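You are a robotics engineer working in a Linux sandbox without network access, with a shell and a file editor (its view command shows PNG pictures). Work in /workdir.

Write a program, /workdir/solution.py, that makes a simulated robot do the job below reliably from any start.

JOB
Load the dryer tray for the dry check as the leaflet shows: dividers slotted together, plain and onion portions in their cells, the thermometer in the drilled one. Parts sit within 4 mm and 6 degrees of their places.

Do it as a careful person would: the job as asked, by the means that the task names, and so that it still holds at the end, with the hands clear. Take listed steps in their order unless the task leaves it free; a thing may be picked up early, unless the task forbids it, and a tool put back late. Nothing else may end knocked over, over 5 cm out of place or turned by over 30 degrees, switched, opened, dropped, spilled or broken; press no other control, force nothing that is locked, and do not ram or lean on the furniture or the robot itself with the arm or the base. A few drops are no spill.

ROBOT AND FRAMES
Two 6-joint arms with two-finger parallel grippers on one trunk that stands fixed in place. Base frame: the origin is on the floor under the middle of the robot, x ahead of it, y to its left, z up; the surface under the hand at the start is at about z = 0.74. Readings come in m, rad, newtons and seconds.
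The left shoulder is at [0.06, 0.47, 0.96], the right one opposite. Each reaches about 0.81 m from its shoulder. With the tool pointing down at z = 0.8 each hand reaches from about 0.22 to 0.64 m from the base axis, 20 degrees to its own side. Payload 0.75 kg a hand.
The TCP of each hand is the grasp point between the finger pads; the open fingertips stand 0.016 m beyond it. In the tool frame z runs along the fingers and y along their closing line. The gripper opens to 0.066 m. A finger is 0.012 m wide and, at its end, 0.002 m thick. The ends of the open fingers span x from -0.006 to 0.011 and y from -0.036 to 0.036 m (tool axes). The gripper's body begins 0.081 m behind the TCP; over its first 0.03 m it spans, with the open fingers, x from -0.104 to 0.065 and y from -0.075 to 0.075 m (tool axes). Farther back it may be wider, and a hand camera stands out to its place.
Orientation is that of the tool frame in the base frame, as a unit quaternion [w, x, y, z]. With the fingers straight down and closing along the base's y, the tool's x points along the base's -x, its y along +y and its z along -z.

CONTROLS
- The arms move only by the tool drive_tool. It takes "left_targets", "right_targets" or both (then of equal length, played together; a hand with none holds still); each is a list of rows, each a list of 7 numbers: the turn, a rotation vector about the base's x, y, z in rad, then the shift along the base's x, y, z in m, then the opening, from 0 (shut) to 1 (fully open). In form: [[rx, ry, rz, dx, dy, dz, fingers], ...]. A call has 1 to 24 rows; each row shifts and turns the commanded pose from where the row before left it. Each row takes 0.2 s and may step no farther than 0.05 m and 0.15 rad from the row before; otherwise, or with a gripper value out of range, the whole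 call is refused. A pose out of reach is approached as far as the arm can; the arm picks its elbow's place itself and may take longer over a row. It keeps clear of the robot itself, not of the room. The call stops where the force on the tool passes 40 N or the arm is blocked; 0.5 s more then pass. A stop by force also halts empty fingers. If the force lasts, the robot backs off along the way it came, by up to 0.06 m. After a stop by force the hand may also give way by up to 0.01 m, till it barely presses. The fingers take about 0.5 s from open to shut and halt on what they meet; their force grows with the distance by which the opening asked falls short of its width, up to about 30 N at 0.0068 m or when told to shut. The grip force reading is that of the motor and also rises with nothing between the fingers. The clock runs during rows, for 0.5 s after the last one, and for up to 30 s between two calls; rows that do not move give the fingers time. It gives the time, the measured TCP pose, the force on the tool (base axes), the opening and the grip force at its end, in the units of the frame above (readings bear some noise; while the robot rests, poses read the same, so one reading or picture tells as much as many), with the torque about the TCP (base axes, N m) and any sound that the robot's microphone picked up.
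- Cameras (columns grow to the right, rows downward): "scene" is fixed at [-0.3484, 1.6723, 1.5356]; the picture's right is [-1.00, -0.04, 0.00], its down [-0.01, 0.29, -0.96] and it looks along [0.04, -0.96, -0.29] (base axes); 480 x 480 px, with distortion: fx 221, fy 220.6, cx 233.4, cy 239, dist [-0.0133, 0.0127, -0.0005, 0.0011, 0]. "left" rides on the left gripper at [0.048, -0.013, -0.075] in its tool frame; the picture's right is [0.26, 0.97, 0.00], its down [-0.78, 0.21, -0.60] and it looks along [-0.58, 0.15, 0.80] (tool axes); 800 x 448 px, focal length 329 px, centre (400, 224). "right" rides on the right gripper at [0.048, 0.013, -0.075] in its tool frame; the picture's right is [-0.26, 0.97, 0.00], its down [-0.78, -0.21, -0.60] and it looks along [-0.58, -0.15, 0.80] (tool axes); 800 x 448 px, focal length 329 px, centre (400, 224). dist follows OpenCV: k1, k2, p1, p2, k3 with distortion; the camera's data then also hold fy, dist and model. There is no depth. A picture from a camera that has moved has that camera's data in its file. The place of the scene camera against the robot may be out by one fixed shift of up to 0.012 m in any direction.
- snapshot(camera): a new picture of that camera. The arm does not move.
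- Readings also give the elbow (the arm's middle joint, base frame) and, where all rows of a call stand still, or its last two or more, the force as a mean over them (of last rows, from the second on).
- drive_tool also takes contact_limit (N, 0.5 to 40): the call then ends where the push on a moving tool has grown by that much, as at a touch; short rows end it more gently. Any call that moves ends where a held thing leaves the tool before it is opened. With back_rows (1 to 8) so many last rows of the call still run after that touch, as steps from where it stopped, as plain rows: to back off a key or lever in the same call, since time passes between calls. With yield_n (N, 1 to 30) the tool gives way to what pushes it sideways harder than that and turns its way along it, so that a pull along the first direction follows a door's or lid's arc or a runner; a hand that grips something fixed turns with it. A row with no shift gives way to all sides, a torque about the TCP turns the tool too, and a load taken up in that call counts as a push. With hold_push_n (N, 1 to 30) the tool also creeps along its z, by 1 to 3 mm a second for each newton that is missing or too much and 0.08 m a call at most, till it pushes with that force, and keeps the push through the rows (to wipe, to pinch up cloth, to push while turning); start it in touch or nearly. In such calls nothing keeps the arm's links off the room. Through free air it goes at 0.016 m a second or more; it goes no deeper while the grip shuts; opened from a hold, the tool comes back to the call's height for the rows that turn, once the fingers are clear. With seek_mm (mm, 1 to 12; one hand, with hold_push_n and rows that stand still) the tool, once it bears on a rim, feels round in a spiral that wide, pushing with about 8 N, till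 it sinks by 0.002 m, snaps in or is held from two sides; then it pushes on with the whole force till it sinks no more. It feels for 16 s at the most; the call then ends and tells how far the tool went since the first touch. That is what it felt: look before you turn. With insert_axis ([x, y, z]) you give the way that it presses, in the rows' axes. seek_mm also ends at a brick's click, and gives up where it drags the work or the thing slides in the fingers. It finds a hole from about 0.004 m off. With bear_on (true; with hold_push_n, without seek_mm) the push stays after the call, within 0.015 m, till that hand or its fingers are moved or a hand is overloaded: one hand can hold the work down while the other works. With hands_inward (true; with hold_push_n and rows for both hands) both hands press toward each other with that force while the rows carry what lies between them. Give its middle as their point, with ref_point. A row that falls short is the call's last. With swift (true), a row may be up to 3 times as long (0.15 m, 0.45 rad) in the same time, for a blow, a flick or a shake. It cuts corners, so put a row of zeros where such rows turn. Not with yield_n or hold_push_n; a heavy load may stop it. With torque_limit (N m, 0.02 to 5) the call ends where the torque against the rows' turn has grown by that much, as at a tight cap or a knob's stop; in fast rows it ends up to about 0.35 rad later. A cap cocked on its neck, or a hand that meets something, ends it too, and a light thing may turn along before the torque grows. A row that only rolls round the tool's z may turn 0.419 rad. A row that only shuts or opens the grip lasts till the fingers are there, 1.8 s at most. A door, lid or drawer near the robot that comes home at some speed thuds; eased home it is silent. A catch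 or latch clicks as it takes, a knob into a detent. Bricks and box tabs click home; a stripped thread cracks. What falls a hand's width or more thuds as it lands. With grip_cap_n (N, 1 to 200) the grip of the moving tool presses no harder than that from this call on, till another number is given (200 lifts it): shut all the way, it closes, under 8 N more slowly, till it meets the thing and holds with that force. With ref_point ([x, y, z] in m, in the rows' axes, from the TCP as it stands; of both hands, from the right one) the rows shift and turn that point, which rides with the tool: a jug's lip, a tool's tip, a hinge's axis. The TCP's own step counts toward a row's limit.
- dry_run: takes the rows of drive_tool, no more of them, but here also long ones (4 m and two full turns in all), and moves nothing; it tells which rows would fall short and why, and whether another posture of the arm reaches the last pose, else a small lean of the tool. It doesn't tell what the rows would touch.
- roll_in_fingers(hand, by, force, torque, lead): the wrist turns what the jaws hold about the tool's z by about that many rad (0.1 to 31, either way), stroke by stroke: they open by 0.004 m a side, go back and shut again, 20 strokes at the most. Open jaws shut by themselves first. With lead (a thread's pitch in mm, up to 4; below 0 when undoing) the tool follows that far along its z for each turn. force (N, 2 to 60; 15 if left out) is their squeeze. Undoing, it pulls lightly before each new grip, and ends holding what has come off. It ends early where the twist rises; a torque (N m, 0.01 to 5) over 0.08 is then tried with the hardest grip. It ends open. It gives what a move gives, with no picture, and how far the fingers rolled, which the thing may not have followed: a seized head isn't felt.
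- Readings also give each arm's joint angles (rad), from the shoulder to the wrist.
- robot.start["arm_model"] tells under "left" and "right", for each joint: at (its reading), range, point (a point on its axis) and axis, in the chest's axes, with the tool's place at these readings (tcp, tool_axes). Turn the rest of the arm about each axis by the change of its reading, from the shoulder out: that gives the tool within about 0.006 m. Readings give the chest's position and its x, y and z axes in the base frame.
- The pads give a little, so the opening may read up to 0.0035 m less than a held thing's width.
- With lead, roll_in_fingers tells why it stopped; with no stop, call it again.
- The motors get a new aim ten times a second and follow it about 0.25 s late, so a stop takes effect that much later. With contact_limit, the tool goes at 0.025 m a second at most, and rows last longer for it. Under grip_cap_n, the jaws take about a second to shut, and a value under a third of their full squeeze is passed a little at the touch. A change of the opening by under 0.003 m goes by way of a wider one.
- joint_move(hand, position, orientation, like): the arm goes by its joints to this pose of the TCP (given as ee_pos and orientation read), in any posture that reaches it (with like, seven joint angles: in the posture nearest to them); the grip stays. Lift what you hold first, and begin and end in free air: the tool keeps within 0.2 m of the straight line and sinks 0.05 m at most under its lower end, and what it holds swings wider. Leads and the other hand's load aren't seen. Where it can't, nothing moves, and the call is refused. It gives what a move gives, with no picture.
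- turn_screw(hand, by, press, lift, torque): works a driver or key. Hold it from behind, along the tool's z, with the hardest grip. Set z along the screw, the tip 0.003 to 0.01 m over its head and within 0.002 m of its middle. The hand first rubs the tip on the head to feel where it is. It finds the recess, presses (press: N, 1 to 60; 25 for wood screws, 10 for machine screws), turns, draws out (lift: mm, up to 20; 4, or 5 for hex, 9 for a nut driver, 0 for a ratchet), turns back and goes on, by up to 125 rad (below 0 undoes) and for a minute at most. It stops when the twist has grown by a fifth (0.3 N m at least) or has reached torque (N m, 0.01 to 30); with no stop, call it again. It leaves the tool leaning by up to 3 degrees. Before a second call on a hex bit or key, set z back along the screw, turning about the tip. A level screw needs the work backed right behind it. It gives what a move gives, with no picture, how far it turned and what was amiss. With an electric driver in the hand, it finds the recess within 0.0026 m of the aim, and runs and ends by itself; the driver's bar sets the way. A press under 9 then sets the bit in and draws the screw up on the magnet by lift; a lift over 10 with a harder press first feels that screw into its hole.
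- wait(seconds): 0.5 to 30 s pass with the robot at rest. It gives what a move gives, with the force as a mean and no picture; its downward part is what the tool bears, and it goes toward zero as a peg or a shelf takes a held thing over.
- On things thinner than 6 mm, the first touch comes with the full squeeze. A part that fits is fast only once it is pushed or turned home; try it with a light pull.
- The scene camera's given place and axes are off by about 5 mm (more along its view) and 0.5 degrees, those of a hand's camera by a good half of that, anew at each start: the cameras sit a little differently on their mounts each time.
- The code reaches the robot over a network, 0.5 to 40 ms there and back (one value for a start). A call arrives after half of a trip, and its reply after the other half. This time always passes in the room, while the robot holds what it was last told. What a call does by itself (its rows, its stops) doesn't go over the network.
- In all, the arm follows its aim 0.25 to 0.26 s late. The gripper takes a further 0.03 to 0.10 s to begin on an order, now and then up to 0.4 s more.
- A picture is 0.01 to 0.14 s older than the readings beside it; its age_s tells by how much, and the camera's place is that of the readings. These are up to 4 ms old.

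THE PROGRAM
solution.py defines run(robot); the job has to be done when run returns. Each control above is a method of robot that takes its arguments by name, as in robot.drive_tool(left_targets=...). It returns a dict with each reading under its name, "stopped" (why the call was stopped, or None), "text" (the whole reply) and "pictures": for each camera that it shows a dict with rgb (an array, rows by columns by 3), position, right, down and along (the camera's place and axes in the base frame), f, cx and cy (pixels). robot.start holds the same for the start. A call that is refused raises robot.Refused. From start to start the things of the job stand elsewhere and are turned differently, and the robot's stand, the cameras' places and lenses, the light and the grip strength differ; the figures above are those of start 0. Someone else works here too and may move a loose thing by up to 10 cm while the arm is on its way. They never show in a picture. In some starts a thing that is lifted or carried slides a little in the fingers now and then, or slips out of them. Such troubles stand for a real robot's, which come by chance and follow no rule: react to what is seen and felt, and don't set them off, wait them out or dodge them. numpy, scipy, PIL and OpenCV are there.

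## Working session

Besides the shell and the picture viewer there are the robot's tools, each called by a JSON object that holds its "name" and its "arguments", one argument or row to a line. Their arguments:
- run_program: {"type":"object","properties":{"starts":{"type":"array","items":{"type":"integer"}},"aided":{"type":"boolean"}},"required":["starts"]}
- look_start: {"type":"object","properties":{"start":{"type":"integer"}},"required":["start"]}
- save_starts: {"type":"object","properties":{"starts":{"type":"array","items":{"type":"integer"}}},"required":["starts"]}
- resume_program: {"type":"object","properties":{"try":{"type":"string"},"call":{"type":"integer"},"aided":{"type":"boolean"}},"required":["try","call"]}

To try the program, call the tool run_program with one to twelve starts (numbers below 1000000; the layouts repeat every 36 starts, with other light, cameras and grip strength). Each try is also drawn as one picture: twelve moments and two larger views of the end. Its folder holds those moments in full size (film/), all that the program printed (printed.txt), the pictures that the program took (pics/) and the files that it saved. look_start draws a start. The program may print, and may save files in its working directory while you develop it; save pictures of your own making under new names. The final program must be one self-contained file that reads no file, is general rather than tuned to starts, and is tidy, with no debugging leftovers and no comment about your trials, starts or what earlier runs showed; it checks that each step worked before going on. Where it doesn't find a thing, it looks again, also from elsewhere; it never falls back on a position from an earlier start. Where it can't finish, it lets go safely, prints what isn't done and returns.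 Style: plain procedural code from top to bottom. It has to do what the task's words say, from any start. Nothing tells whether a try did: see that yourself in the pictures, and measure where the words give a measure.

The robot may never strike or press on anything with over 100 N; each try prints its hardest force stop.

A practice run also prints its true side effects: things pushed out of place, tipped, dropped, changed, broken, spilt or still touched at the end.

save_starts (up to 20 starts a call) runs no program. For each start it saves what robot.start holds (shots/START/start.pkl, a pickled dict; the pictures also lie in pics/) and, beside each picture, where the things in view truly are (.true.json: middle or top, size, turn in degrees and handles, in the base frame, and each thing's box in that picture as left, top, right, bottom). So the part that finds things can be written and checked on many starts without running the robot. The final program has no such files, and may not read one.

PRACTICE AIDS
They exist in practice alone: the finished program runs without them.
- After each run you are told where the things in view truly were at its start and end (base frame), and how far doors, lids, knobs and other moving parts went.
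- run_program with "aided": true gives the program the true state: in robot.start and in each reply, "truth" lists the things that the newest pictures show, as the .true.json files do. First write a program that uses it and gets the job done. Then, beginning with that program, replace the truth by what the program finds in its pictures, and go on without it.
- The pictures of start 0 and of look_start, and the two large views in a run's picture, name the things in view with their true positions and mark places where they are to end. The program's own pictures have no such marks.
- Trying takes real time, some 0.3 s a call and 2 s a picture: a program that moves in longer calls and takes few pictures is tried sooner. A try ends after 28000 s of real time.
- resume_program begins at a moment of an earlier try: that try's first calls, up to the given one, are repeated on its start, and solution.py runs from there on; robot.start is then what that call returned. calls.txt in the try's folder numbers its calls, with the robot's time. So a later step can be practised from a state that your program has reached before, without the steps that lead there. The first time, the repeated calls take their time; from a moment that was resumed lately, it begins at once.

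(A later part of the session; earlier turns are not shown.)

```bash
cd /workdir && cat src/f_plan.py src/g_look.py
```

```text
# ------------------------------------------------------------------ choosing grips and viewpoints

FINGERTIP, PINCH = 0.016, 0.010
HOVER, CLOSE, ENTRY = 0.062, 0.04, 0.022
CARRY_HEIGHT, MEETING_HEIGHT = 0.835, 0.99
OPENINGS = {"portion": FULL_OPENING, "cross": 0.02, "long": 0.02, "tray": 0.02, "stem": 0.018, "dial": 0.046, "side": 0}
TWO_HANDED = ("long", "tray")
BODY_POINTS = np.array(list(itertools.product(np.linspace(-0.104, 0.065, 9), np.linspace(-0.075, 0.075, 7),
                                              (-0.081, -0.111))))
HAND_POINTS = np.vstack([BODY_POINTS, BODY_POINTS * (0.7, 0.9, 2)])


def finger_points(width):
    return np.array([(x * (0.007 + 0.2 * depth) + 0.001, side * (width / 2 + out * (0.002 + 0.41 * depth)),
                      FINGERTIP - depth) for depth in (0, 0.005, 0.01, 0.016, 0.024, 0.035, 0.05)
                     for x in (-1, -0.33, 0.33, 1) for side in (-1, 1) for out in (0, 1)])


def hand_boxes(tool, width):
    """A gripper's fingers, body and wrist, as boxes with their poses."""
    return [(tool, block(0.05, width + 0.05, 0.07, x=0.005, z=-0.046)),
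            (tool, block(0.169, 0.15, 0.03, x=-0.0195, z=-0.096)), (tool, block(0.14, 0.13, 0.15, x=0.01, z=-0.186))]


def boxes_of(things):
    return [(thing.pose, solid) for thing in things if thing.hand is None for solid in thing.kind.solids]


def room_boxes(w, left_out=None):
    """The table, what stands behind the board, and the things, as boxes with their poses."""
    return ([(np.eye(4), block(4, 4, 0.2, z=TABLE_TOP - 0.1))] + surroundings(w)
            + boxes_of(thing for thing in w.things if thing is not left_out))


def obstacles(boxes):
    """Boxes as their inverse poses and half sizes."""
    return (np.array([inverse(pose @ shift(*corners.mean(axis=0))) for pose, corners in boxes]),
            np.array([(corners[1] - corners[0]) / 2 for _, corners in boxes]))


def clearance(around, points):
    """The least distance from the points to the obstacles; below zero they are inside."""
    poses, halves = around
    beyond = np.abs(points @ poses[:, :3, :3].transpose(0, 2, 1) + poses[:, None, :3, 3]) - halves[:, None]
    return (np.linalg.norm(np.maximum(beyond, 0), axis=2) + np.minimum(beyond.max(axis=2), 0)).min()


def crowding(around, tool, width):
    """A cost for the gripper's coming too near to anything at this pose."""
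    return (max(0, 0.004 - clearance(around, place_of(tool, finger_points(width)))) * 1500
            + max(0, 0.012 - clearance(around, place_of(tool, BODY_POINTS))) * 2000)


def drawn_back(tools, height):
    """Tool poses drawn back from a grip till they are this much higher, with the grip well in the camera's view."""
    tools, aside = tools.copy(), 0.014
    depths = (height - aside * tools[..., 2:3, 0]) / tools[..., 2:3, 2]
    tools[..., :3, 3] += aside * tools[..., :3, 0] + depths * tools[..., :3, 2]
    return tools


def lifted(pose, height=CARRY_HEIGHT):
    return shift(z=height - pose[2, 3]) @ pose


def pinches(spots):
    """Grips across a thing's y at spots (x, y, lowest point of the fingers, cost) and at any lean:
    the tool's poses in the thing's frame, and their costs."""
    tools, costs = [], []
    for (x, y, z, cost), flip, lean in itertools.product(spots, (0, np.pi), np.radians(np.arange(-35, 51, 5))):
        height = z + (FINGERTIP - PINCH) * np.cos(lean) + 0.007 * abs(np.sin(lean))
        tools.append(flat(x, y, height, flip) @ about(1, np.pi - lean) @ shift(z=-PINCH))
        costs.append(cost)
    return np.array(tools), np.array(costs)


def round_grips(spots, angles):
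    """Grips across the thermometer's axis at spots (z, depth in the fingers, cost), from all sides and at these angles
    (degrees, cost) to that axis: the tool's poses in its frame, and their costs."""
    choices = list(itertools.product(spots, angles, np.radians(np.arange(0, 360, 15))))
    return (np.array([flat(0, 0, z, spin) @ about(1, np.radians(angle)) @ shift(z=depth - FINGERTIP)
                      for (z, depth, _), (angle, _), spin in choices]),
            np.array([spot[2] + angle[1] for spot, angle, _ in choices]))


def pokes(x, y):
    """Shut fingers with their tips at a spot beside a thing, from all sides and at any lean:
    the tool's poses in its frame, and their costs."""
    choices = list(itertools.product((-0.004, -0.001, 0.002), np.radians(np.arange(0, 360, 15)),
                                     np.radians(np.arange(0, 51, 5))))
    return (np.array([flat(x, y, z + 0.007 * np.sin(lean), heading) @ about(1, np.pi - lean) @ shift(z=-FINGERTIP)
                      for z, heading, lean in choices]), np.array([300 * (z + 0.004) for z, _, _ in choices]))


def both_ways(offsets):
    return sorted({sign * offset for offset in offsets for sign in (-1, 1)})


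GRIPS = {
    "portion": pinches([(x, 0, z, 5000 * x**2 + 200 * (z + 0.006)) for x in both_ways((0, 0.008, 0.016, 0.026, 0.033, 0.039))
                        for z in (-0.006, -0.001)]),
    "cross": pinches([(x, 0, z, 1200 * x**2 + 450 * (z + 0.004)) for x in both_ways((0.017, 0.023, 0.03, 0.04, 0.05, 0.06))
                      for z in (-0.004, 0.0015)]),
    "long": pinches([(x, 0, -0.004, 10 * abs(abs(x) - 0.19)) for x in both_ways((0.11, 0.19, 0.215))]),
    "tray": pinches([(x, -0.098, 0.001, 10 * abs(abs(x) - 0.2)) for x in both_ways((0.1, 0.2, 0.22))]),
    "stem": round_grips([(-0.027, 0.007, 0), (-0.022, 0.004, 1), (-0.018, 0.003, 2)],
                        [(angle, (angle / 80) ** 4) for angle in range(-100, 101, 10)]),
    "dial": round_grips([(0, 0.008, 0), (0, 0.003, 1)], [(angle, 0) for angle in range(0, 360, 10)]),
}


def plan_grip(thing, part, start, goal, arm, around, limit, choices=None):
    """The cheapest grip with which an arm takes a thing by this part from the start to the goal: its cost and pose."""
    tools, costs = choices or GRIPS[part]
    for pose in (start, goal):
        heights = (pose @ tools)[:, 2, :3]
        leans = np.arctan2(-heights[:, 0], -heights[:, 2])
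        costs = np.where(np.abs(leans - 0.13) < 0.92, costs + 2 * (leans - 0.1) ** 2 + 10 * heights[:, 1] ** 2, np.inf)
    tools, costs = tools[costs < limit], costs[costs < limit]
    way = [nudged(start, share * step_between(start, goal)) for share in np.linspace(0, 1, 7)]
    way = [start, *(way if part in ("tray", "side") else map(lifted, way)), goal]
    q = joints_for(arm, np.array([drawn_back(start @ tools, HOVER), *(pose @ tools for pose in way),
                                  drawn_back(goal @ tools, HOVER)]))
    margins = np.minimum(q - JOINT_LOW, JOINT_HIGH - q).min(axis=(0, 2))
    usable = (margins > 0) & (np.abs(np.diff(q, axis=0)).max(axis=(0, 2)) < 1.2)
    if part in TWO_HANDED:
        usable &= (tools[:, :3, 3] @ start[1, :3]) * arm.side > 0
    costs = costs + 20 * np.maximum(0.12 - margins, 0) + 5 * np.maximum(STRETCHED_ELBOW - 0.07 - q[..., 2].min(axis=0), 0)
    costs, best = np.where(usable, costs, np.inf), None
    for i in np.argsort(costs)[:150]:
        if costs[i] >= limit:
            break
        cost = costs[i] + sum(crowding(around, pose @ tools[i], OPENINGS[part])
                              for pose in ([start] if part == "tray" else [start, goal]))
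        if part in ("stem", "side"):
            cost += 2 * crowding(obstacles([(np.eye(4), thing.kind.solids[0])]), tools[i], OPENINGS[part])
        if cost < limit:
            limit, best = cost, (cost, tools[i])
    return best


def new_plan(thing, part, grips, end, cost):
    """How to move a thing: the part to hold it by, the tools' poses in its frame by hand, its end pose and the cost."""
    return SimpleNamespace(thing=thing, part=part, grips=grips, end=end, cost=cost)


def plan_move(w, thing, start, goal=None, limit=25.0):
    """The cheapest plan to move a thing or, without a goal, to lift it. Dividers and portions may end
    either way round, and a portion may be gripped a little rolled, which reaches farther."""
    around, best = obstacles(room_boxes(w, thing)), None
    rolls = (0, -0.11, 0.11, -0.2, 0.2) if thing.name == "portion" else [0]
    parts = ("stem", "dial") if thing.name == "thermometer" else [thing.name]
    holders, flips = [HANDS] if thing.name in TWO_HANDED else list(zip(HANDS)), (0, np.pi)
    if goal is None or thing.name == "thermometer":
        flips = [0]
    elif thing.name in TWO_HANDED or np.linalg.norm(goal[:3, 3] - start[:3, 3]) < 0.02 and abs(goal[:3, 0] @ start[:3, 0]) > 0.8:
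        flips = [np.pi * (goal[:3, 0] @ start[:3, 0] < 0)]
    for roll, part, flip, hands in itertools.product(rolls, parts, flips, holders):
        choices = about(0, roll) @ GRIPS[part][0], GRIPS[part][1] + 200 * roll**2
        end = start if goal is None else goal @ about(2, flip)
        grips = [plan_grip(thing, part, start, end, w.arms[hand], around, limit, choices) for hand in hands]
        if all(grips):
            limit = max(cost for cost, _ in grips)
            best = new_plan(thing, part, {hand: tool for hand, (_, tool) in zip(hands, grips)}, end, limit)
    return best


def body_points(thing, pose):
    """Points in the lower half of a thing at this pose."""
    return place_of(pose, list(itertools.product(np.linspace(-0.5, 0.5, 9), (-0.5, 0, 0.5), (-0.5, 0))) * thing.kind.size)


def plan_push(w, thing):
    """The cheapest push beside one end of a portion that turns it about its other end till it can be gripped.
    A push toward the robot costs more, as the portion may catch on the board's edge."""
    start, best, limit = flat(*thing.pose[:3, 3], yaw_of(thing.pose)), None, 80.0
    around, hand = obstacles(room_boxes(w, thing)), "left" if thing.pose[1, 3] > w.tray.pose[1, 3] else "right"
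    room = min(clearance(around, body_points(thing, start)), 0.002) - 0.002
    for x, y, out in itertools.product((-1, 1), (-1, 1), (0.04, 0.049)):
        choices = pokes(0.035 * x, out * y)
        for angle in (0.35, 0.6, 0.85, 1.1):
            end = start @ shift(-0.04 * x) @ about(2, -x * y * angle) @ shift(0.04 * x)
            if clearance(around, body_points(thing, end)) < room:
                break
            stroke = place_of(end, (0.035 * x, (out - 0.007) * y, 0)) - place_of(start, (0.035 * x, out * y, 0))
            push = plan_grip(thing, "side", start, shift(*stroke) @ start, w.arms[hand], around, 45, choices)
            cost = push and push[0] + 1000 * (out - 0.04) + 15 * (stroke[0] < 0)
            grip = push and plan_move(w, thing, resting(w, thing.name, *end[:2, 3], yaw_of(end)), None, (limit - cost) / 2)
            if grip:
                limit = cost + 2 * grip.cost
                best = new_plan(thing, "side", {hand: inverse(thing.pose) @ start @ push[1]}, end, limit)
                best.stroke = stroke
    return best


def plan_offer(w, thing, start):
    """The left hand's best grip on the stem of the thermometer where it lies."""
    best = plan_grip(thing, "stem", start, start, w.arms["left"], obstacles(room_boxes(w, thing)), 25)
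    return best and new_plan(thing, "stem", {"left": best[1]}, start, best[0])


def plan_entry(w, thing, goal):
    """The right hand's grip on the dial for standing the thermometer at the goal. It leans, to see the stem."""
    for heading in np.radians([10, 25, -5, 40, -20]):
        tool = flat(*goal[:3, 3], heading) @ about(1, np.pi - 0.52) @ shift(z=0.008 - FINGERTIP)
        if joint_margin(w.arms["right"], np.array([tool, drawn_back(tool, HOVER)])).min() > 0.05:
            return new_plan(thing, "dial", {"right": inverse(goal) @ tool}, goal, 0)
    raise Trouble("the hole is out of reach")


def meeting_cost(left, right):
    """A cost for the hand that holds the stem and the one that takes the dial coming too near to each other."""
    others = place_of(right, np.vstack([finger_points(2 * DIAL_RADIUS), finger_points(OPENINGS["dial"])]))
    fingers = np.linalg.norm(place_of(left, finger_points(2 * STEM_RADIUS))[:, None] - others, axis=2).min()
    bodies = min(clearance(obstacles(hand_boxes(a, OPENINGS["dial"])), place_of(b, HAND_POINTS))
                 for a, b in ((left, right), (right, left)))
    return 600 * max(0, 0.008 - fingers) + 500 * max(0, 0.045 - bodies) if bodies > 0.02 else np.inf


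def posture_costs(arm, tools):
    """Costs for holding these poses in the air: for joints near their limits, a twisted wrist or a low hand."""
    margins = np.minimum(joint_margin(arm, tools), joint_margin(arm, tools @ shift(z=-HOVER)))
    twist = ((joints_for(arm, tools)[:, 3:] - (0, 1.3, 0)) ** 2).sum(axis=1)
    lowest = (HAND_POINTS @ tools[:, 2, :3].T).min(axis=0) + tools[:, 2, 3]
    costs = 20 * np.maximum(0.25 - margins, 0) + 0.3 * twist + tools[:, 2, 2]
    return np.where((margins > 0.03) & (lowest > TABLE_TOP + 0.11), costs, np.inf)


def plan_meeting(w, stem_grip, dial_grip):
    """Poses in which the left hand holds out the thermometer by its stem and the right one takes its dial."""
    spins = np.array([about(2, spin) for spin in np.radians(np.arange(0, 360, 15))])
    nearness = [meeting_cost(stem_grip, spin @ dial_grip) for spin in spins]
    nearness, limit, best = np.array([np.roll(nearness, i) for i in range(len(spins))]), np.inf, None
    for heading, tilt in itertools.product(np.radians(np.arange(-150, -29, 15)), np.radians(np.arange(45, 136, 15))):
        poses = flat(w.tray.pose[0, 3] - 0.18, 0, MEETING_HEIGHT, heading) @ about(1, tilt) @ spins
        costs = (nearness + posture_costs(w.arms["left"], poses @ stem_grip)[:, None]
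                 + posture_costs(w.arms["right"], poses @ dial_grip))
        if costs.min() < limit:
            left, right = np.unravel_index(costs.argmin(), costs.shape)
            limit, best = costs.min(), (poses[left] @ stem_grip, poses[right] @ dial_grip)
    if best is None:
        raise Trouble("the hands cannot meet")
    note(w, "meeting", limit, meeting_cost(*best))
    return best


def viewpoint(w, arm, target, heading, tilt, distance, others=()):
    """A free pose from which an arm's camera sees the target past the fingertips, as nearly as can be along
    this heading, tilt from the vertical and distance. Other boxes may be in the way. Returns its cost, too."""
    sight = arm.mount[:3, :3] @ unit(np.array([0, -0.38, 1]))
    changes = np.array(list(itertools.product(np.radians(np.arange(-180, 180, 15)),
                                              np.radians(np.arange(-50, 21, 10)), (0, 0.04, 0.08, 0.14))))
    tools = np.array([flat(*target, heading + swing) @ about(1, np.pi + 0.26 - tilt - lean)
                      @ shift(*-(arm.mount[:3, 3] + (distance + farther) * sight)) for swing, lean, farther in changes])
    costs = np.abs(changes) @ (1, 1.3, 8) + 4 * np.maximum(STRETCHED_ELBOW - joints_for(arm, tools)[:, 2], 0)
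    costs = np.where(joint_margin(arm, tools) > 0.03, costs, np.inf)
    around = obstacles(room_boxes(w) + list(others))
    for i in np.argsort(costs)[:np.isfinite(costs).sum()]:
        if clearance(around, place_of(tools[i], np.vstack([finger_points(FULL_OPENING), HAND_POINTS]))) > 0.025:
            return costs[i], tools[i]
    return np.inf, None


# ------------------------------------------------------------------ keeping track of things

SURVEY = [(0.30, 0.33, 0.98, 0, -5), (0.36, 0.54, 0.98, 0, -5), (0.55, 0.54, 0.96, 0, 0), (0.54, 0.33, 0.96, 0, 0),
          (0.52, 0.40, 0.93, -100, -10), (0.45, 0.24, 0.87, -85, 20), (0.37, 0.15, 0.85, -15, 25),
          (0.47, 0.16, 0.92, 0, -10), (0.40, 0.14, 0.88, 85, -15), (0.42, 0.30, 0.94, 50, 10)]
SLID = np.array([0.003, 0.003, 1e-4, 1e-4, 1e-4, 0.008])
KNOWN = np.array([0.0003, 0.0003, 1e-4, 1e-4, 1e-4, 0.001])
RELEASED = np.array([0.001, 0.001, 1e-4, 1e-4, 1e-4, 0.02])
STILL = np.array([0.003, 0.003, 1e-4, 1e-4, 1e-4, 0.04])
PLACED = np.array([0.005, 0.005, 0.003, 0.05, 0.05, 0.06])
FALLEN = np.array([0.02, 0.02, 0.012, 0.25, 0.25, 0.2])
HELD = np.array([0.004, 0.0006, 0.003, 0.012, 0.06, 0.012])


def parking(arm):
    return flat(0.3, 0.52 * arm.side, 0.95, 0) @ about(1, np.pi)


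def park_others(w, busy, arch=0.04):
    """Take the hands that are not busy to their own sides, one after the other."""
    for hand, arm in w.arms.items():
        if hand not in busy and np.linalg.norm(miss_of(w, {hand: parking(arm)})) > 0.05:
            travel(w, {hand: parking(arm)}, arch)


def go_to(w, goals):
    """Take empty, open hands to these poses, once any other hand is out of the way."""
    for arm in w.arms.values():
        arm.fingers = 1.0
    park_others(w, goals)
    travel(w, goals)


def survey(w, again):
    """Pictures of the whole table from both hands; each time again from somewhat other places."""
    views, chance = [], np.random.default_rng(again)
    for spot in SURVEY:
        x, y, z, yaw, lean = spot + min(again, 1) * chance.uniform((-0.04, 0, 0, -20, -6), (0, 0.04, 0.03, 20, 6))
        travel(w, {hand: flat(x, y * arm.side, z, np.radians(yaw) * arm.side) @ about(1, np.pi - np.radians(lean))
                   for hand, arm in w.arms.items()}, 0.04 * (not views))
        views += [look(w, hand, SURVEYING) for hand in HANDS]
    return views


def look_around(w, target, tilt=0.5, distance=0.22):
    """Three pictures of a spot from different sides, by the hand on its side."""
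    arm = w.arms["left" if target[1] > 0 else "right"]
    views, outward = [], np.arctan2(*(target - arm.base[:3, 3])[1::-1])
    for swing in (-1.1, 0, 1.1):
        _, tool = viewpoint(w, arm, target, outward + swing, tilt, distance)
        if tool is not None:
            go_to(w, {arm.name: tool})
            views.append(look(w, arm.name))
    return views


def sort_portion(thing, views):
    """Tell onion from plain by its yellower brown and its pale flakes, and the drilled one by its dark middle."""
    middle = place_of(thing.pose, (0, 0, 0.011))
    top = np.stack(np.meshgrid(np.arange(-36, 37), np.arange(-20, 21), [11]), axis=-1).reshape(-1, 3) / 1000
    for view in best_views(views, middle, 1):
        pixels = pixels_of(view.arm, camera_in(view), place_of(thing.pose, top))[0].reshape(41, 73, 2)
        free = sample(clear_of_fingers(view), pixels) > 250
        red, green, blue = np.moveaxis((sample(view.rgb, pixels) + 4) * view.arm.gains, 2, 0)
        if free.mean() > 0.5 and free[15:26, 31:42].all() and sight_quality(view, middle) > thing.sighting:
            flakes = np.percentile(np.log(green / cv2.medianBlur(np.uint8(np.clip(green, 1, 255)), 13))[free], 97)
            yellow = np.median(np.log(green**2 / red / blue)[free])
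            hole = cv2.blur(green, (5, 5))[17:24, 33:40].min() / np.median(green[8:33, 24:49])
            thing.sort = "drilled" if hole < 0.5 else "onion" if flakes + 2 * yellow > 0.34 else "plain"
            thing.sighting = sight_quality(view, middle)
            thing.features = flakes + 2 * yellow, hole  # dev


def refit(w, views, thing, doubt, doubts=(0.008, 0.005, 0.003, 0.0015, 0.001)):
    """Update a thing from the pictures; the tray and its contents count as one piece.

    That piece is trusted to stay under a portion. Dividers shove it about, the cross ones the long one on its own.
    """
    contents = [other for other in w.things if other.in_tray and other is not thing and other.name in COUNTS]
    if thing.name == "thermometer":
        match_again(w, views, thing, doubt)
    elif thing is w.tray:
        fit(w, views, [(thing, doubt)], contents, doubts)
        pooled = sum(other.seen * other.shown for other in contents) / (30 + sum(other.shown for other in contents))
        thing.seen, thing.ends_seen = max(thing.seen, pooled), max(thing.ends_seen, pooled)
    elif not over_tray(w, *where(w, thing)[:2, 3]):
        fit(w, views, [(thing, doubt)], doubts=doubts)
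    else:
        fit(w, views, [(thing, doubt), (w.tray, KNOWN if thing.name == "portion" else SLID)], contents, doubts,
            unseen=w.tray if thing.name == "cross" and contents else None)
        matched = [(other.seen - 0.25) * other.shown for other in contents or [w.tray]]
        if sum(matched) < -10:
            w.subject = w.tray
            raise Trouble("the tray is not where it was")


def locate(w, views, thing):
    """Update a thing that lies flat or, if that matches the pictures clearly better, aslant on others."""
    thing.in_tray = False
    expected = thing.pose
    refit(w, views, thing, PLACED if len(views) < 3 else FALLEN, (0.012, 0.008, 0.005, 0.003, 0.0015, 0.001))
    aslant, matched = thing.pose, thing.seen
    note(w, "aslant", thing, step_between(expected, thing.pose), matched)
    thing.pose = resting(w, thing.name, *expected[:2, 3], yaw_of(expected))
    refit(w, views, thing, LYING)
    note(w, "level", thing, step_between(expected, thing.pose), thing.seen)
    rise = place_of(aslant, CORNERS * thing.kind.size)[:, 2].max() - thing.pose[2, 3] - thing.kind.size[2] / 2
    if matched > thing.seen + 0.1 and rise > 0.005:
        thing.pose, thing.seen = aslant, matched
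    thing.in_tray = over_tray(w, *thing.pose[:2, 3])


def find_thermometer(w, spots):
    """Look closely at these spots till one shows the thermometer lying there. Returns it, if found."""
    for spot in spots:
        views = look_around(w, spot, 0.6, 0.17)
        if len(views) > 1:
            on_tray = over_tray(w, *spot[:2])
            masks = [clear_of_fingers(view) if on_tray else clear_of_known(w, view) for view in views]
            score, share, pose = match_lying(w, views, masks, spot, 0.018)
            note(w, "spot", views, spot, pose)
            if score > (0.27 if on_tray else 0.18):
                w.things.append(new_thing("thermometer", pose))
                return w.things[-1]
    return None


def seek_thermometer(w):
    """Find the thermometer anew: where it was last, then round there, then all over the table."""
    last, thing = the(w, "thermometer"), None
    if last:
        forget(w, last)
        spot = np.r_[last.pose[:2, 3], BOARD_TOP + 0.008]
        thing = find_thermometer(w, [spot]) or find_thermometer(w, odd_spots(w, look_around(w, spot, distance=0.26), 2))
    if thing is None:
        w.surveys += 1
        thing = find_thermometer(w, odd_spots(w, survey(w, w.surveys), 4))
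    if thing is None:
        raise Trouble("cannot find the thermometer")
    return thing


def missing(w):
    counts = {name: count - sum(thing.name == name for thing in w.things) for name, count in COUNTS.items()}
    return {name: count for name, count in counts.items() if count > 0}


def forget(w, thing):
    w.things = [other for other in w.things if other is not thing]


def borne_out(thing):
    """Whether the last pictures matched a thing; a divider in the tray may lie in the portions' shade."""
    return thing.seen > (0.27 if thing.in_tray and thing.name != "portion" else 0.45) and thing.ends_seen > 0.45


def take_stock(w, views):
    """Update all that the pictures show well: forget what they belie, and find what is missing."""
    known = [thing for thing in w.things if thing.name in COUNTS]
    well_shown = [max(sight_quality(view, thing.pose[:3, 3]) for view in views) > 4 for thing in known]
    fit(w, views, [(w.tray, SLID)] + [(thing, STILL) for thing, well in zip(known, well_shown) if well],
        [thing for thing, well in zip(known, well_shown) if not well], (0.006, 0.004, 0.0025, 0.0015, 0.001))
    for thing in [thing for thing, well in zip(known, well_shown) if well and thing.shown > 60 and not borne_out(thing)]:
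        confirm(w, views, thing)
    for name, count in missing(w).items():
        covered = [new_thing(name, place) for place in open_places(w, name)[0]] if name in STEPS else []
        for thing in find_all(w, views, name, count + 4) + covered:
            if name in missing(w):
                w.things.append(thing)
                confirm(w, views, thing)
    for thing in w.things:
        if thing.name == "portion" and not thing.handled:
            sort_portion(thing, views)


def confirm(w, views, thing):
    """Find a thing near where it is thought to be, or forget it."""
    locate(w, views, thing)
    note(w, "found", thing)
    thing.inspected = False
    if not borne_out(thing) or thing.shown < 90:
        forget(w, thing)


def find_again(w, lost=None):
    """Look for what is missing: first round where a lost thing was, then all over the table."""
    if lost:
        views = look_around(w, np.r_[lost.pose[:2, 3], BOARD_TOP], distance=0.26)
        confirm(w, views, lost)
        take_stock(w, views)
    for _ in range(2):
        if missing(w):
            w.surveys += 1
            take_stock(w, survey(w, w.surveys))
    if missing(w):
        raise Trouble("cannot find every " + " and ".join(missing(w)))
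```

```bash
cd /workdir && cat src/h_handle.py
```

```text
# ------------------------------------------------------------------ picking and placing

ROUGHLY, AFLOAT = 0.006, 0.0025
WIDTHS = {"portion": (0.05, 0.0615), "cross": (0.0008, 0.006), "long": (0.0008, 0.006), "tray": (0.002, 0.012),
          "stem": (0.0006, 0.005), "dial": (0.012, 0.032), "side": (-0.004, 0.004)}
ENTRIES = {"long": ENTRY, "cross": 0.013, "portion": ENTRY, "thermometer": 0.021}
TRIES = ((0, 0), (0, 0.0022), (0, -0.0022), (0.002, 0), (-0.002, 0))
SLIPS = sorted(itertools.product((0, -0.012, 0.012), (0, 0.008, 0.015), (0, -0.2, 0.2, -0.45, 0.45)),
               key=lambda slip: np.abs(slip) @ (30, 20, 1))


def check_grip(w, plan):
    low, high = WIDTHS[plan.part]
    if not all(low <= w.arms[hand].width <= high for hand in plan.grips):
        raise Trouble(f"the {plan.thing.name} is not in the fingers")


def squared(grip, planned):
    """A tool's pose in a thing's frame, once the fingers have centred the thing and turned it square."""
    closing = planned[:3, 1]
    return nudged(grip, np.r_[closing * (closing @ (planned - grip)[:3, 3]), np.cross(grip[:3, 1], closing)])


def tools_for(plan, pose):
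    """The poses of the hands that put the thing at this pose."""
    return {hand: pose @ grip for hand, grip in plan.grips.items()}


def take_hold(w, plan):
    """Look at the thing from close by, then close the fingers on it."""
    thing, hands = plan.thing, list(plan.grips)
    goals = tools_for(plan, thing.pose)
    go_to(w, {hand: drawn_back(tool, HOVER) for hand, tool in goals.items()})
    line(w, {hand: drawn_back(tool, CLOSE) for hand, tool in goals.items()}, 0.012, rest=2)
    views, expected, sort = [look(w, hand) for hand in hands], thing.pose, thing.sort
    refit(w, views, thing, KNOWN if thing.in_tray and thing.inspected else SLID if len(hands) > 1 else STILL)
    note(w, "before", thing, step_between(expected, thing.pose))
    if thing.seen < (0.15 if thing.name == "thermometer" else 0.35) or thing.ends_seen < 0.3:
        raise Trouble(f"the {thing.name} is not where it was")
    if thing.name == "portion" and not thing.handled:
        sort_portion(thing, views)
        if thing.sort != sort:
            raise Trouble(f"the portion is {thing.sort}, not {sort}")
    for hand in hands:
        w.arms[hand].fingers = OPENINGS[plan.part] / FULL_OPENING
    goals = tools_for(plan, thing.pose)
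    settle(w, raised(goals, ENTRY), 0.0012)
    line(w, goals, 0.008, touching=True)
    note(w, "down", thing, miss_of(w, goals))
    if 0.003 < np.linalg.norm(miss_of(w, goals)) < 0.009:
        for hand in hands:
            w.arms[hand].play = np.clip(w.arms[hand].play, -1, 1)
        line(w, goals, 0.008, touching=True)
        note(w, "down again", thing, miss_of(w, goals))
    if np.linalg.norm(miss_of(w, goals)) > 0.006:
        raise Trouble(f"the fingers are held up on their way to the {thing.name}")
    set_fingers(w, hands, 0)
    note(w, "shut", thing, miss_of(w, goals))
    thing.handled, thing.inspected, thing.tolerance, w.finished = thing.handled + 1, False, ROUGHLY, False
    check_grip(w, plan)
    plan.grips = {hand: squared(inverse(thing.pose) @ tool_pose(w.arms[hand]), grip) for hand, grip in plan.grips.items()}


def let_go(w, plan):
    """Open the fingers and draw them back. Returns pictures of the thing from there."""
    thing, hands = plan.thing, list(plan.grips)
    thing.pose, thing.hand = where(w, thing), None
    set_fingers(w, hands, OPENINGS[plan.part])
    tools = {hand: tool_pose(w.arms[hand]) for hand in hands}
    line(w, raised(tools, ENTRY + 0.004), 0.013, rest=0)
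    line(w, {hand: drawn_back(tool, HOVER) for hand, tool in tools.items()}, 0.02, rest=1)
    set_fingers(w, hands, FULL_OPENING)
    return [look(w, hand) for hand in hands]


def watchers_for(w, hand, target):
    """Bring the other hand's camera to where it sees the target from its own side. Returns that hand, if any."""
    other = w.arms[HANDS[hand == "left"]]
    _, tool = viewpoint(w, other, target, -other.side * np.pi / 2, 1.0, 0.22,
                        hand_boxes(tool_pose(w.arms[hand]), w.arms[hand].width))
    if tool is None:
        return []
    travel(w, {other.name: tool})
    return [other.name]


def see_held(w, plan, watchers, base=None):
    """Find how the thing sits in the fingers, as against what it is going onto; it may have slid or swung in them.
    Returns whether it is found."""
    check_grip(w, plan)
    thing, held, doubt = plan.thing, plan.thing.pose, HELD
    views = [look(w, hand) for hand in plan.grips] + [look(w, hand, WATCHING) for hand in watchers]
    if base and base.sort == "drilled":
        views, doubt = [view for view in views if centre_on_hole(view, base)], HELD * (1, 3, 1, 1, 1, 1)
        note(w, "hole", [(view.arm.name, mm(view.slack[:2])) for view in views])
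        if not views:
            raise Trouble("the hole is not where it was")
    if thing.name in TWO_HANDED:
        refit(w, views, thing, KNOWN)
        note(w, "held", thing, step_between(held, thing.pose))
        return True
    enough, matches = 0.2 if thing.name == "thermometer" else 0.55, []
    for along, down, swing in SLIPS:
        thing.pose = shift(along, 0, PINCH + down) @ about(1, swing) @ shift(z=-PINCH) @ held
        refit(w, views, thing, doubt)
        matches.append((thing.seen * min(2 * thing.ends_seen, 1) * (1 if matches else 1.35), thing.pose))
        if matches[-1][0] > 1.35 * enough:
            break
    score, thing.pose = max(matches, key=lambda match: match[0])
    note(w, "held", thing, step_between(held, thing.pose), len(matches), score)
    if score < enough:
        thing.pose = held
    plan.grips = {thing.hand: inverse(thing.pose)}
    return score >= enough


def check_held(w, plan, watchers, base=None):
    if not see_held(w, plan, watchers, base):
        raise Trouble(f"the {plan.thing.name} sits badly in the fingers")


def check_room(w, plan, goal):
    """See that the hands, as they now hold the thing, can still put it at the goal."""
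    around = obstacles(room_boxes(w, plan.thing))
    for hand, tool in tools_for(plan, goal).items():
        if joint_margin(w.arms[hand], tool) < -0.06 or clearance(around, place_of(tool, BODY_POINTS)) < 0:
            raise Trouble(f"the {plan.thing.name} has swung too far in the fingers")


def set_down(w, plan, base, place):
    """Lower the held thing to a place in the base thing's frame, or just beside, till it sits.
    Returns any hand that watches."""
    thing, watchers = plan.thing, []
    line(w, tools_for(plan, lifted(base.pose @ place)), 0.025, rest=2 * (thing.name == "portion"))
    if thing.name == "portion":
        see_held(w, plan, [])
        check_room(w, plan, base.pose @ place)
    line(w, tools_for(plan, shift(z=0.03) @ base.pose @ place), 0.012, rest=2)
    if base.sort in ("long", "drilled"):
        watchers = watchers_for(w, thing.hand, where(w, thing)[:3, 3] - (0, 0, 0.03 * (base.sort == "drilled")))
    for aside in TRIES:
        check_held(w, plan, watchers, base)
        check_room(w, plan, base.pose @ place)
        goals = tools_for(plan, shift(*aside) @ base.pose @ place)
        if thing.name == "cross":
            line(w, raised(goals, ENTRY), 0.008)
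        settle(w, raised(goals, ENTRIES[thing.name]))
        note(w, "entry", thing, miss_of(w, raised(goals, ENTRIES[thing.name])))
        line(w, goals, 0.006, touching=True)
        miss = miss_of(w, goals)
        note(w, "lower", thing, miss)
        if miss[2] > -0.005:
            goals = tools_for(plan, base.pose @ place)
            if thing.name != "thermometer" and np.abs(miss_of(w, goals)[:2]).max() > 0.0012:
                settle(w, raised(goals, AFLOAT - min(miss[2], 0)), 0.0011)
                note(w, "lower again", thing, miss_of(w, goals))
            return watchers
        line(w, raised(goals, 0.032), 0.012, rest=2)
    raise Trouble(f"the {thing.name} does not go down into its place")


def back_off(w, hand):
    """Open a hand in the air and draw it back along its fingers."""
    set_fingers(w, [hand], w.arms[hand].width + 0.016)
    line(w, {hand: tool_pose(w.arms[hand]) @ shift(z=-0.03)}, 0.012, rest=0)
    w.arms[hand].fingers = 1.0
    line(w, {hand: tool_pose(w.arms[hand]) @ shift(0.014, 0, -0.04)}, 0.02, rest=3)


def hand_over(w, plan, onward):
    """Pass the thermometer from the left hand, which holds its stem, to the right hand, which takes its dial."""
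    thing, left, right = plan.thing, w.arms["left"], w.arms["right"]
    offer, take = plan_meeting(w, plan.grips["left"], onward.grips["right"])
    grip = plan.grips["left"] @ inverse(offer) @ take
    line(w, {"left": lifted(tool_pose(left), MEETING_HEIGHT)}, 0.025, rest=0)
    travel(w, {"left": offer}, arch=0)
    travel(w, {"right": where(w, thing) @ grip @ shift(0.014, 0, -HOVER)}, arch=0.02)
    try:
        check_held(w, plan, ["right"])
        goal = where(w, thing) @ grip
        right.fingers = OPENINGS["dial"] / FULL_OPENING
        line(w, {"right": goal @ shift(z=-0.025)}, 0.012)
        settle(w, {"right": goal}, 0.0013, axes=3)
        note(w, "meet", thing, miss_of(w, {"right": goal}))
        set_fingers(w, ["right"], 0)
        note(w, "shut", thing, miss_of(w, {"right": goal}))
        check_grip(w, onward)
    except Trouble:
        back_off(w, "right")
        raise
    taken = onward.grips["right"] @ inverse(grip) @ squared(inverse(where(w, thing)) @ tool_pose(right), grip)
    thing.pose, thing.hand = inverse(taken), "right"
    plan.part, plan.grips, plan.end = "dial", {"right": taken}, onward.end
    back_off(w, "left")
    check_held(w, plan, ["left"])
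    park_others(w, ["right"], arch=0)
    travel(w, {"right": lifted(plan.end @ taken, MEETING_HEIGHT)}, arch=0)


def lowest(thing, pose):
    return min(place_of(pose, (low + high) / 2 + CORNERS * (high - low))[:, 2].min() for low, high in thing.kind.solids)


def put_back(w, plan, origin, tools):
    """Return a held thing to where it lay and the tools took it, as deep as it now hangs in the fingers.
    A thermometer that has changed hands is set down before the tray."""
    thing, held = plan.thing, where(w, plan.thing)
    line(w, tools_for(plan, lifted(held, max(held[2, 3], CARRY_HEIGHT))), 0.016)
    if thing.hand in tools:
        end = tools[thing.hand] @ thing.pose
        end = shift(z=lowest(thing, origin) - lowest(thing, end)) @ end
    else:
        end = frame(plan.end[:3, :3], (w.tray.pose[0, 3] - 0.18, -0.05, BOARD_TOP + STEM_END + 0.002))
    if thing.name == "thermometer":
        travel(w, tools_for(plan, lifted(end, MEETING_HEIGHT)), arch=0)
    for pose in (lifted(end), end):
        line(w, tools_for(plan, pose), 0.016, touching=True)


def carry(w, plan, base, onward=None):
    """Pick a thing up and set it down at the end of the plan, or of an onward plan for the other hand.
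    That end rides with the base thing."""
    thing, hand = plan.thing, next(iter(plan.grips))
    place = inverse(base.pose) @ (onward or plan).end
    take_hold(w, plan)
    origin, tools = thing.pose, tools_for(plan, thing.pose)
    thing.pose, thing.hand, thing.in_tray = inverse(plan.grips[hand]), hand, False
    try:
        line(w, tools_for(plan, lifted(origin)), 0.016, rest=0)
        check_grip(w, plan)
        if onward:
            hand_over(w, plan, onward)
        watchers = set_down(w, plan, base, place)
    except Trouble:
        park_others(w, plan.grips, arch=0)
        holding = [w.arms[hand].width > WIDTHS["stem"][0] for hand in plan.grips]
        if all(holding):
            put_back(w, plan, origin, tools)
        elif any(holding):
            line(w, tools_for(plan, lifted(where(w, thing), TRAY_FLOOR + 0.032)), 0.016)
        raise
    views = let_go(w, plan) + [look(w, hand, WATCHING) for hand in watchers]
    park_others(w, plan.grips)
    if thing.name == "portion":
        thing.pose = resting(w, thing.name, *thing.pose[:2, 3], yaw_of(thing.pose))
        refit(w, views, thing, RELEASED, (0.004, 0.002, 0.001))
    if thing.name in ("long", "cross") or thing.name == "portion" and not borne_out(thing):
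        locate(w, views, thing)
    thing.in_tray = over_tray(w, *thing.pose[:2, 3])
    note(w, "placed", thing, step_between(base.pose @ place, thing.pose))
    if thing.name != "thermometer" and thing.seen < 0.4:
        raise Trouble(f"the {thing.name} is not where it was put")


def slide(w, plan):
    """Shift the tray on the board, or a thing by a little in the tray, by as much as the plan says."""
    thing, change = plan.thing, inverse(plan.thing.pose) @ plan.end
    take_hold(w, plan)
    end = thing.pose @ change
    goals = raised(tools_for(plan, end), AFLOAT * (thing is not w.tray))
    settle(w, goals, touching=thing is w.tray)
    note(w, "slid", thing, miss_of(w, goals))
    move_to(w, thing, shift(*-miss_of(w, goals)[:2]) @ end)
    refit(w, let_go(w, plan), thing, LYING if thing is w.tray else KNOWN, (0.012, 0.008, 0.004, 0.002, 0.001))
    note(w, "slid to", thing, step_between(end, thing.pose))
    if thing.seen < 0.3:
        raise Trouble(f"the {thing.name} is not where it was put")


def push_round(w, plan):
    """Turn a portion where it lies with the tips of the shut fingers, and find it again."""
    thing = plan.thing
    take_hold(w, plan)
    for share in (1, 0.85):
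        line(w, tools_for(plan, shift(*share * plan.stroke) @ thing.pose), 0.006)
    thing.pose = resting(w, thing.name, *plan.end[:2, 3], yaw_of(plan.end))
    let_go(w, plan)
    find_again(w, thing)


def withdraw(w):
    """Let go of everything and raise the hands."""
    for thing in w.things:
        thing.pose, thing.hand = where(w, thing), None
    for hand, arm in w.arms.items():
        tool = tool_pose(arm)
        if arm.fingers < 1 or tool[2, 3] < CARRY_HEIGHT:
            set_fingers(w, [hand], arm.width + 0.016)
            line(w, {hand: shift(z=max(CARRY_HEIGHT + 0.01 - tool[2, 3], 0.02)) @ tool}, 0.016)
            set_fingers(w, [hand], FULL_OPENING)
```

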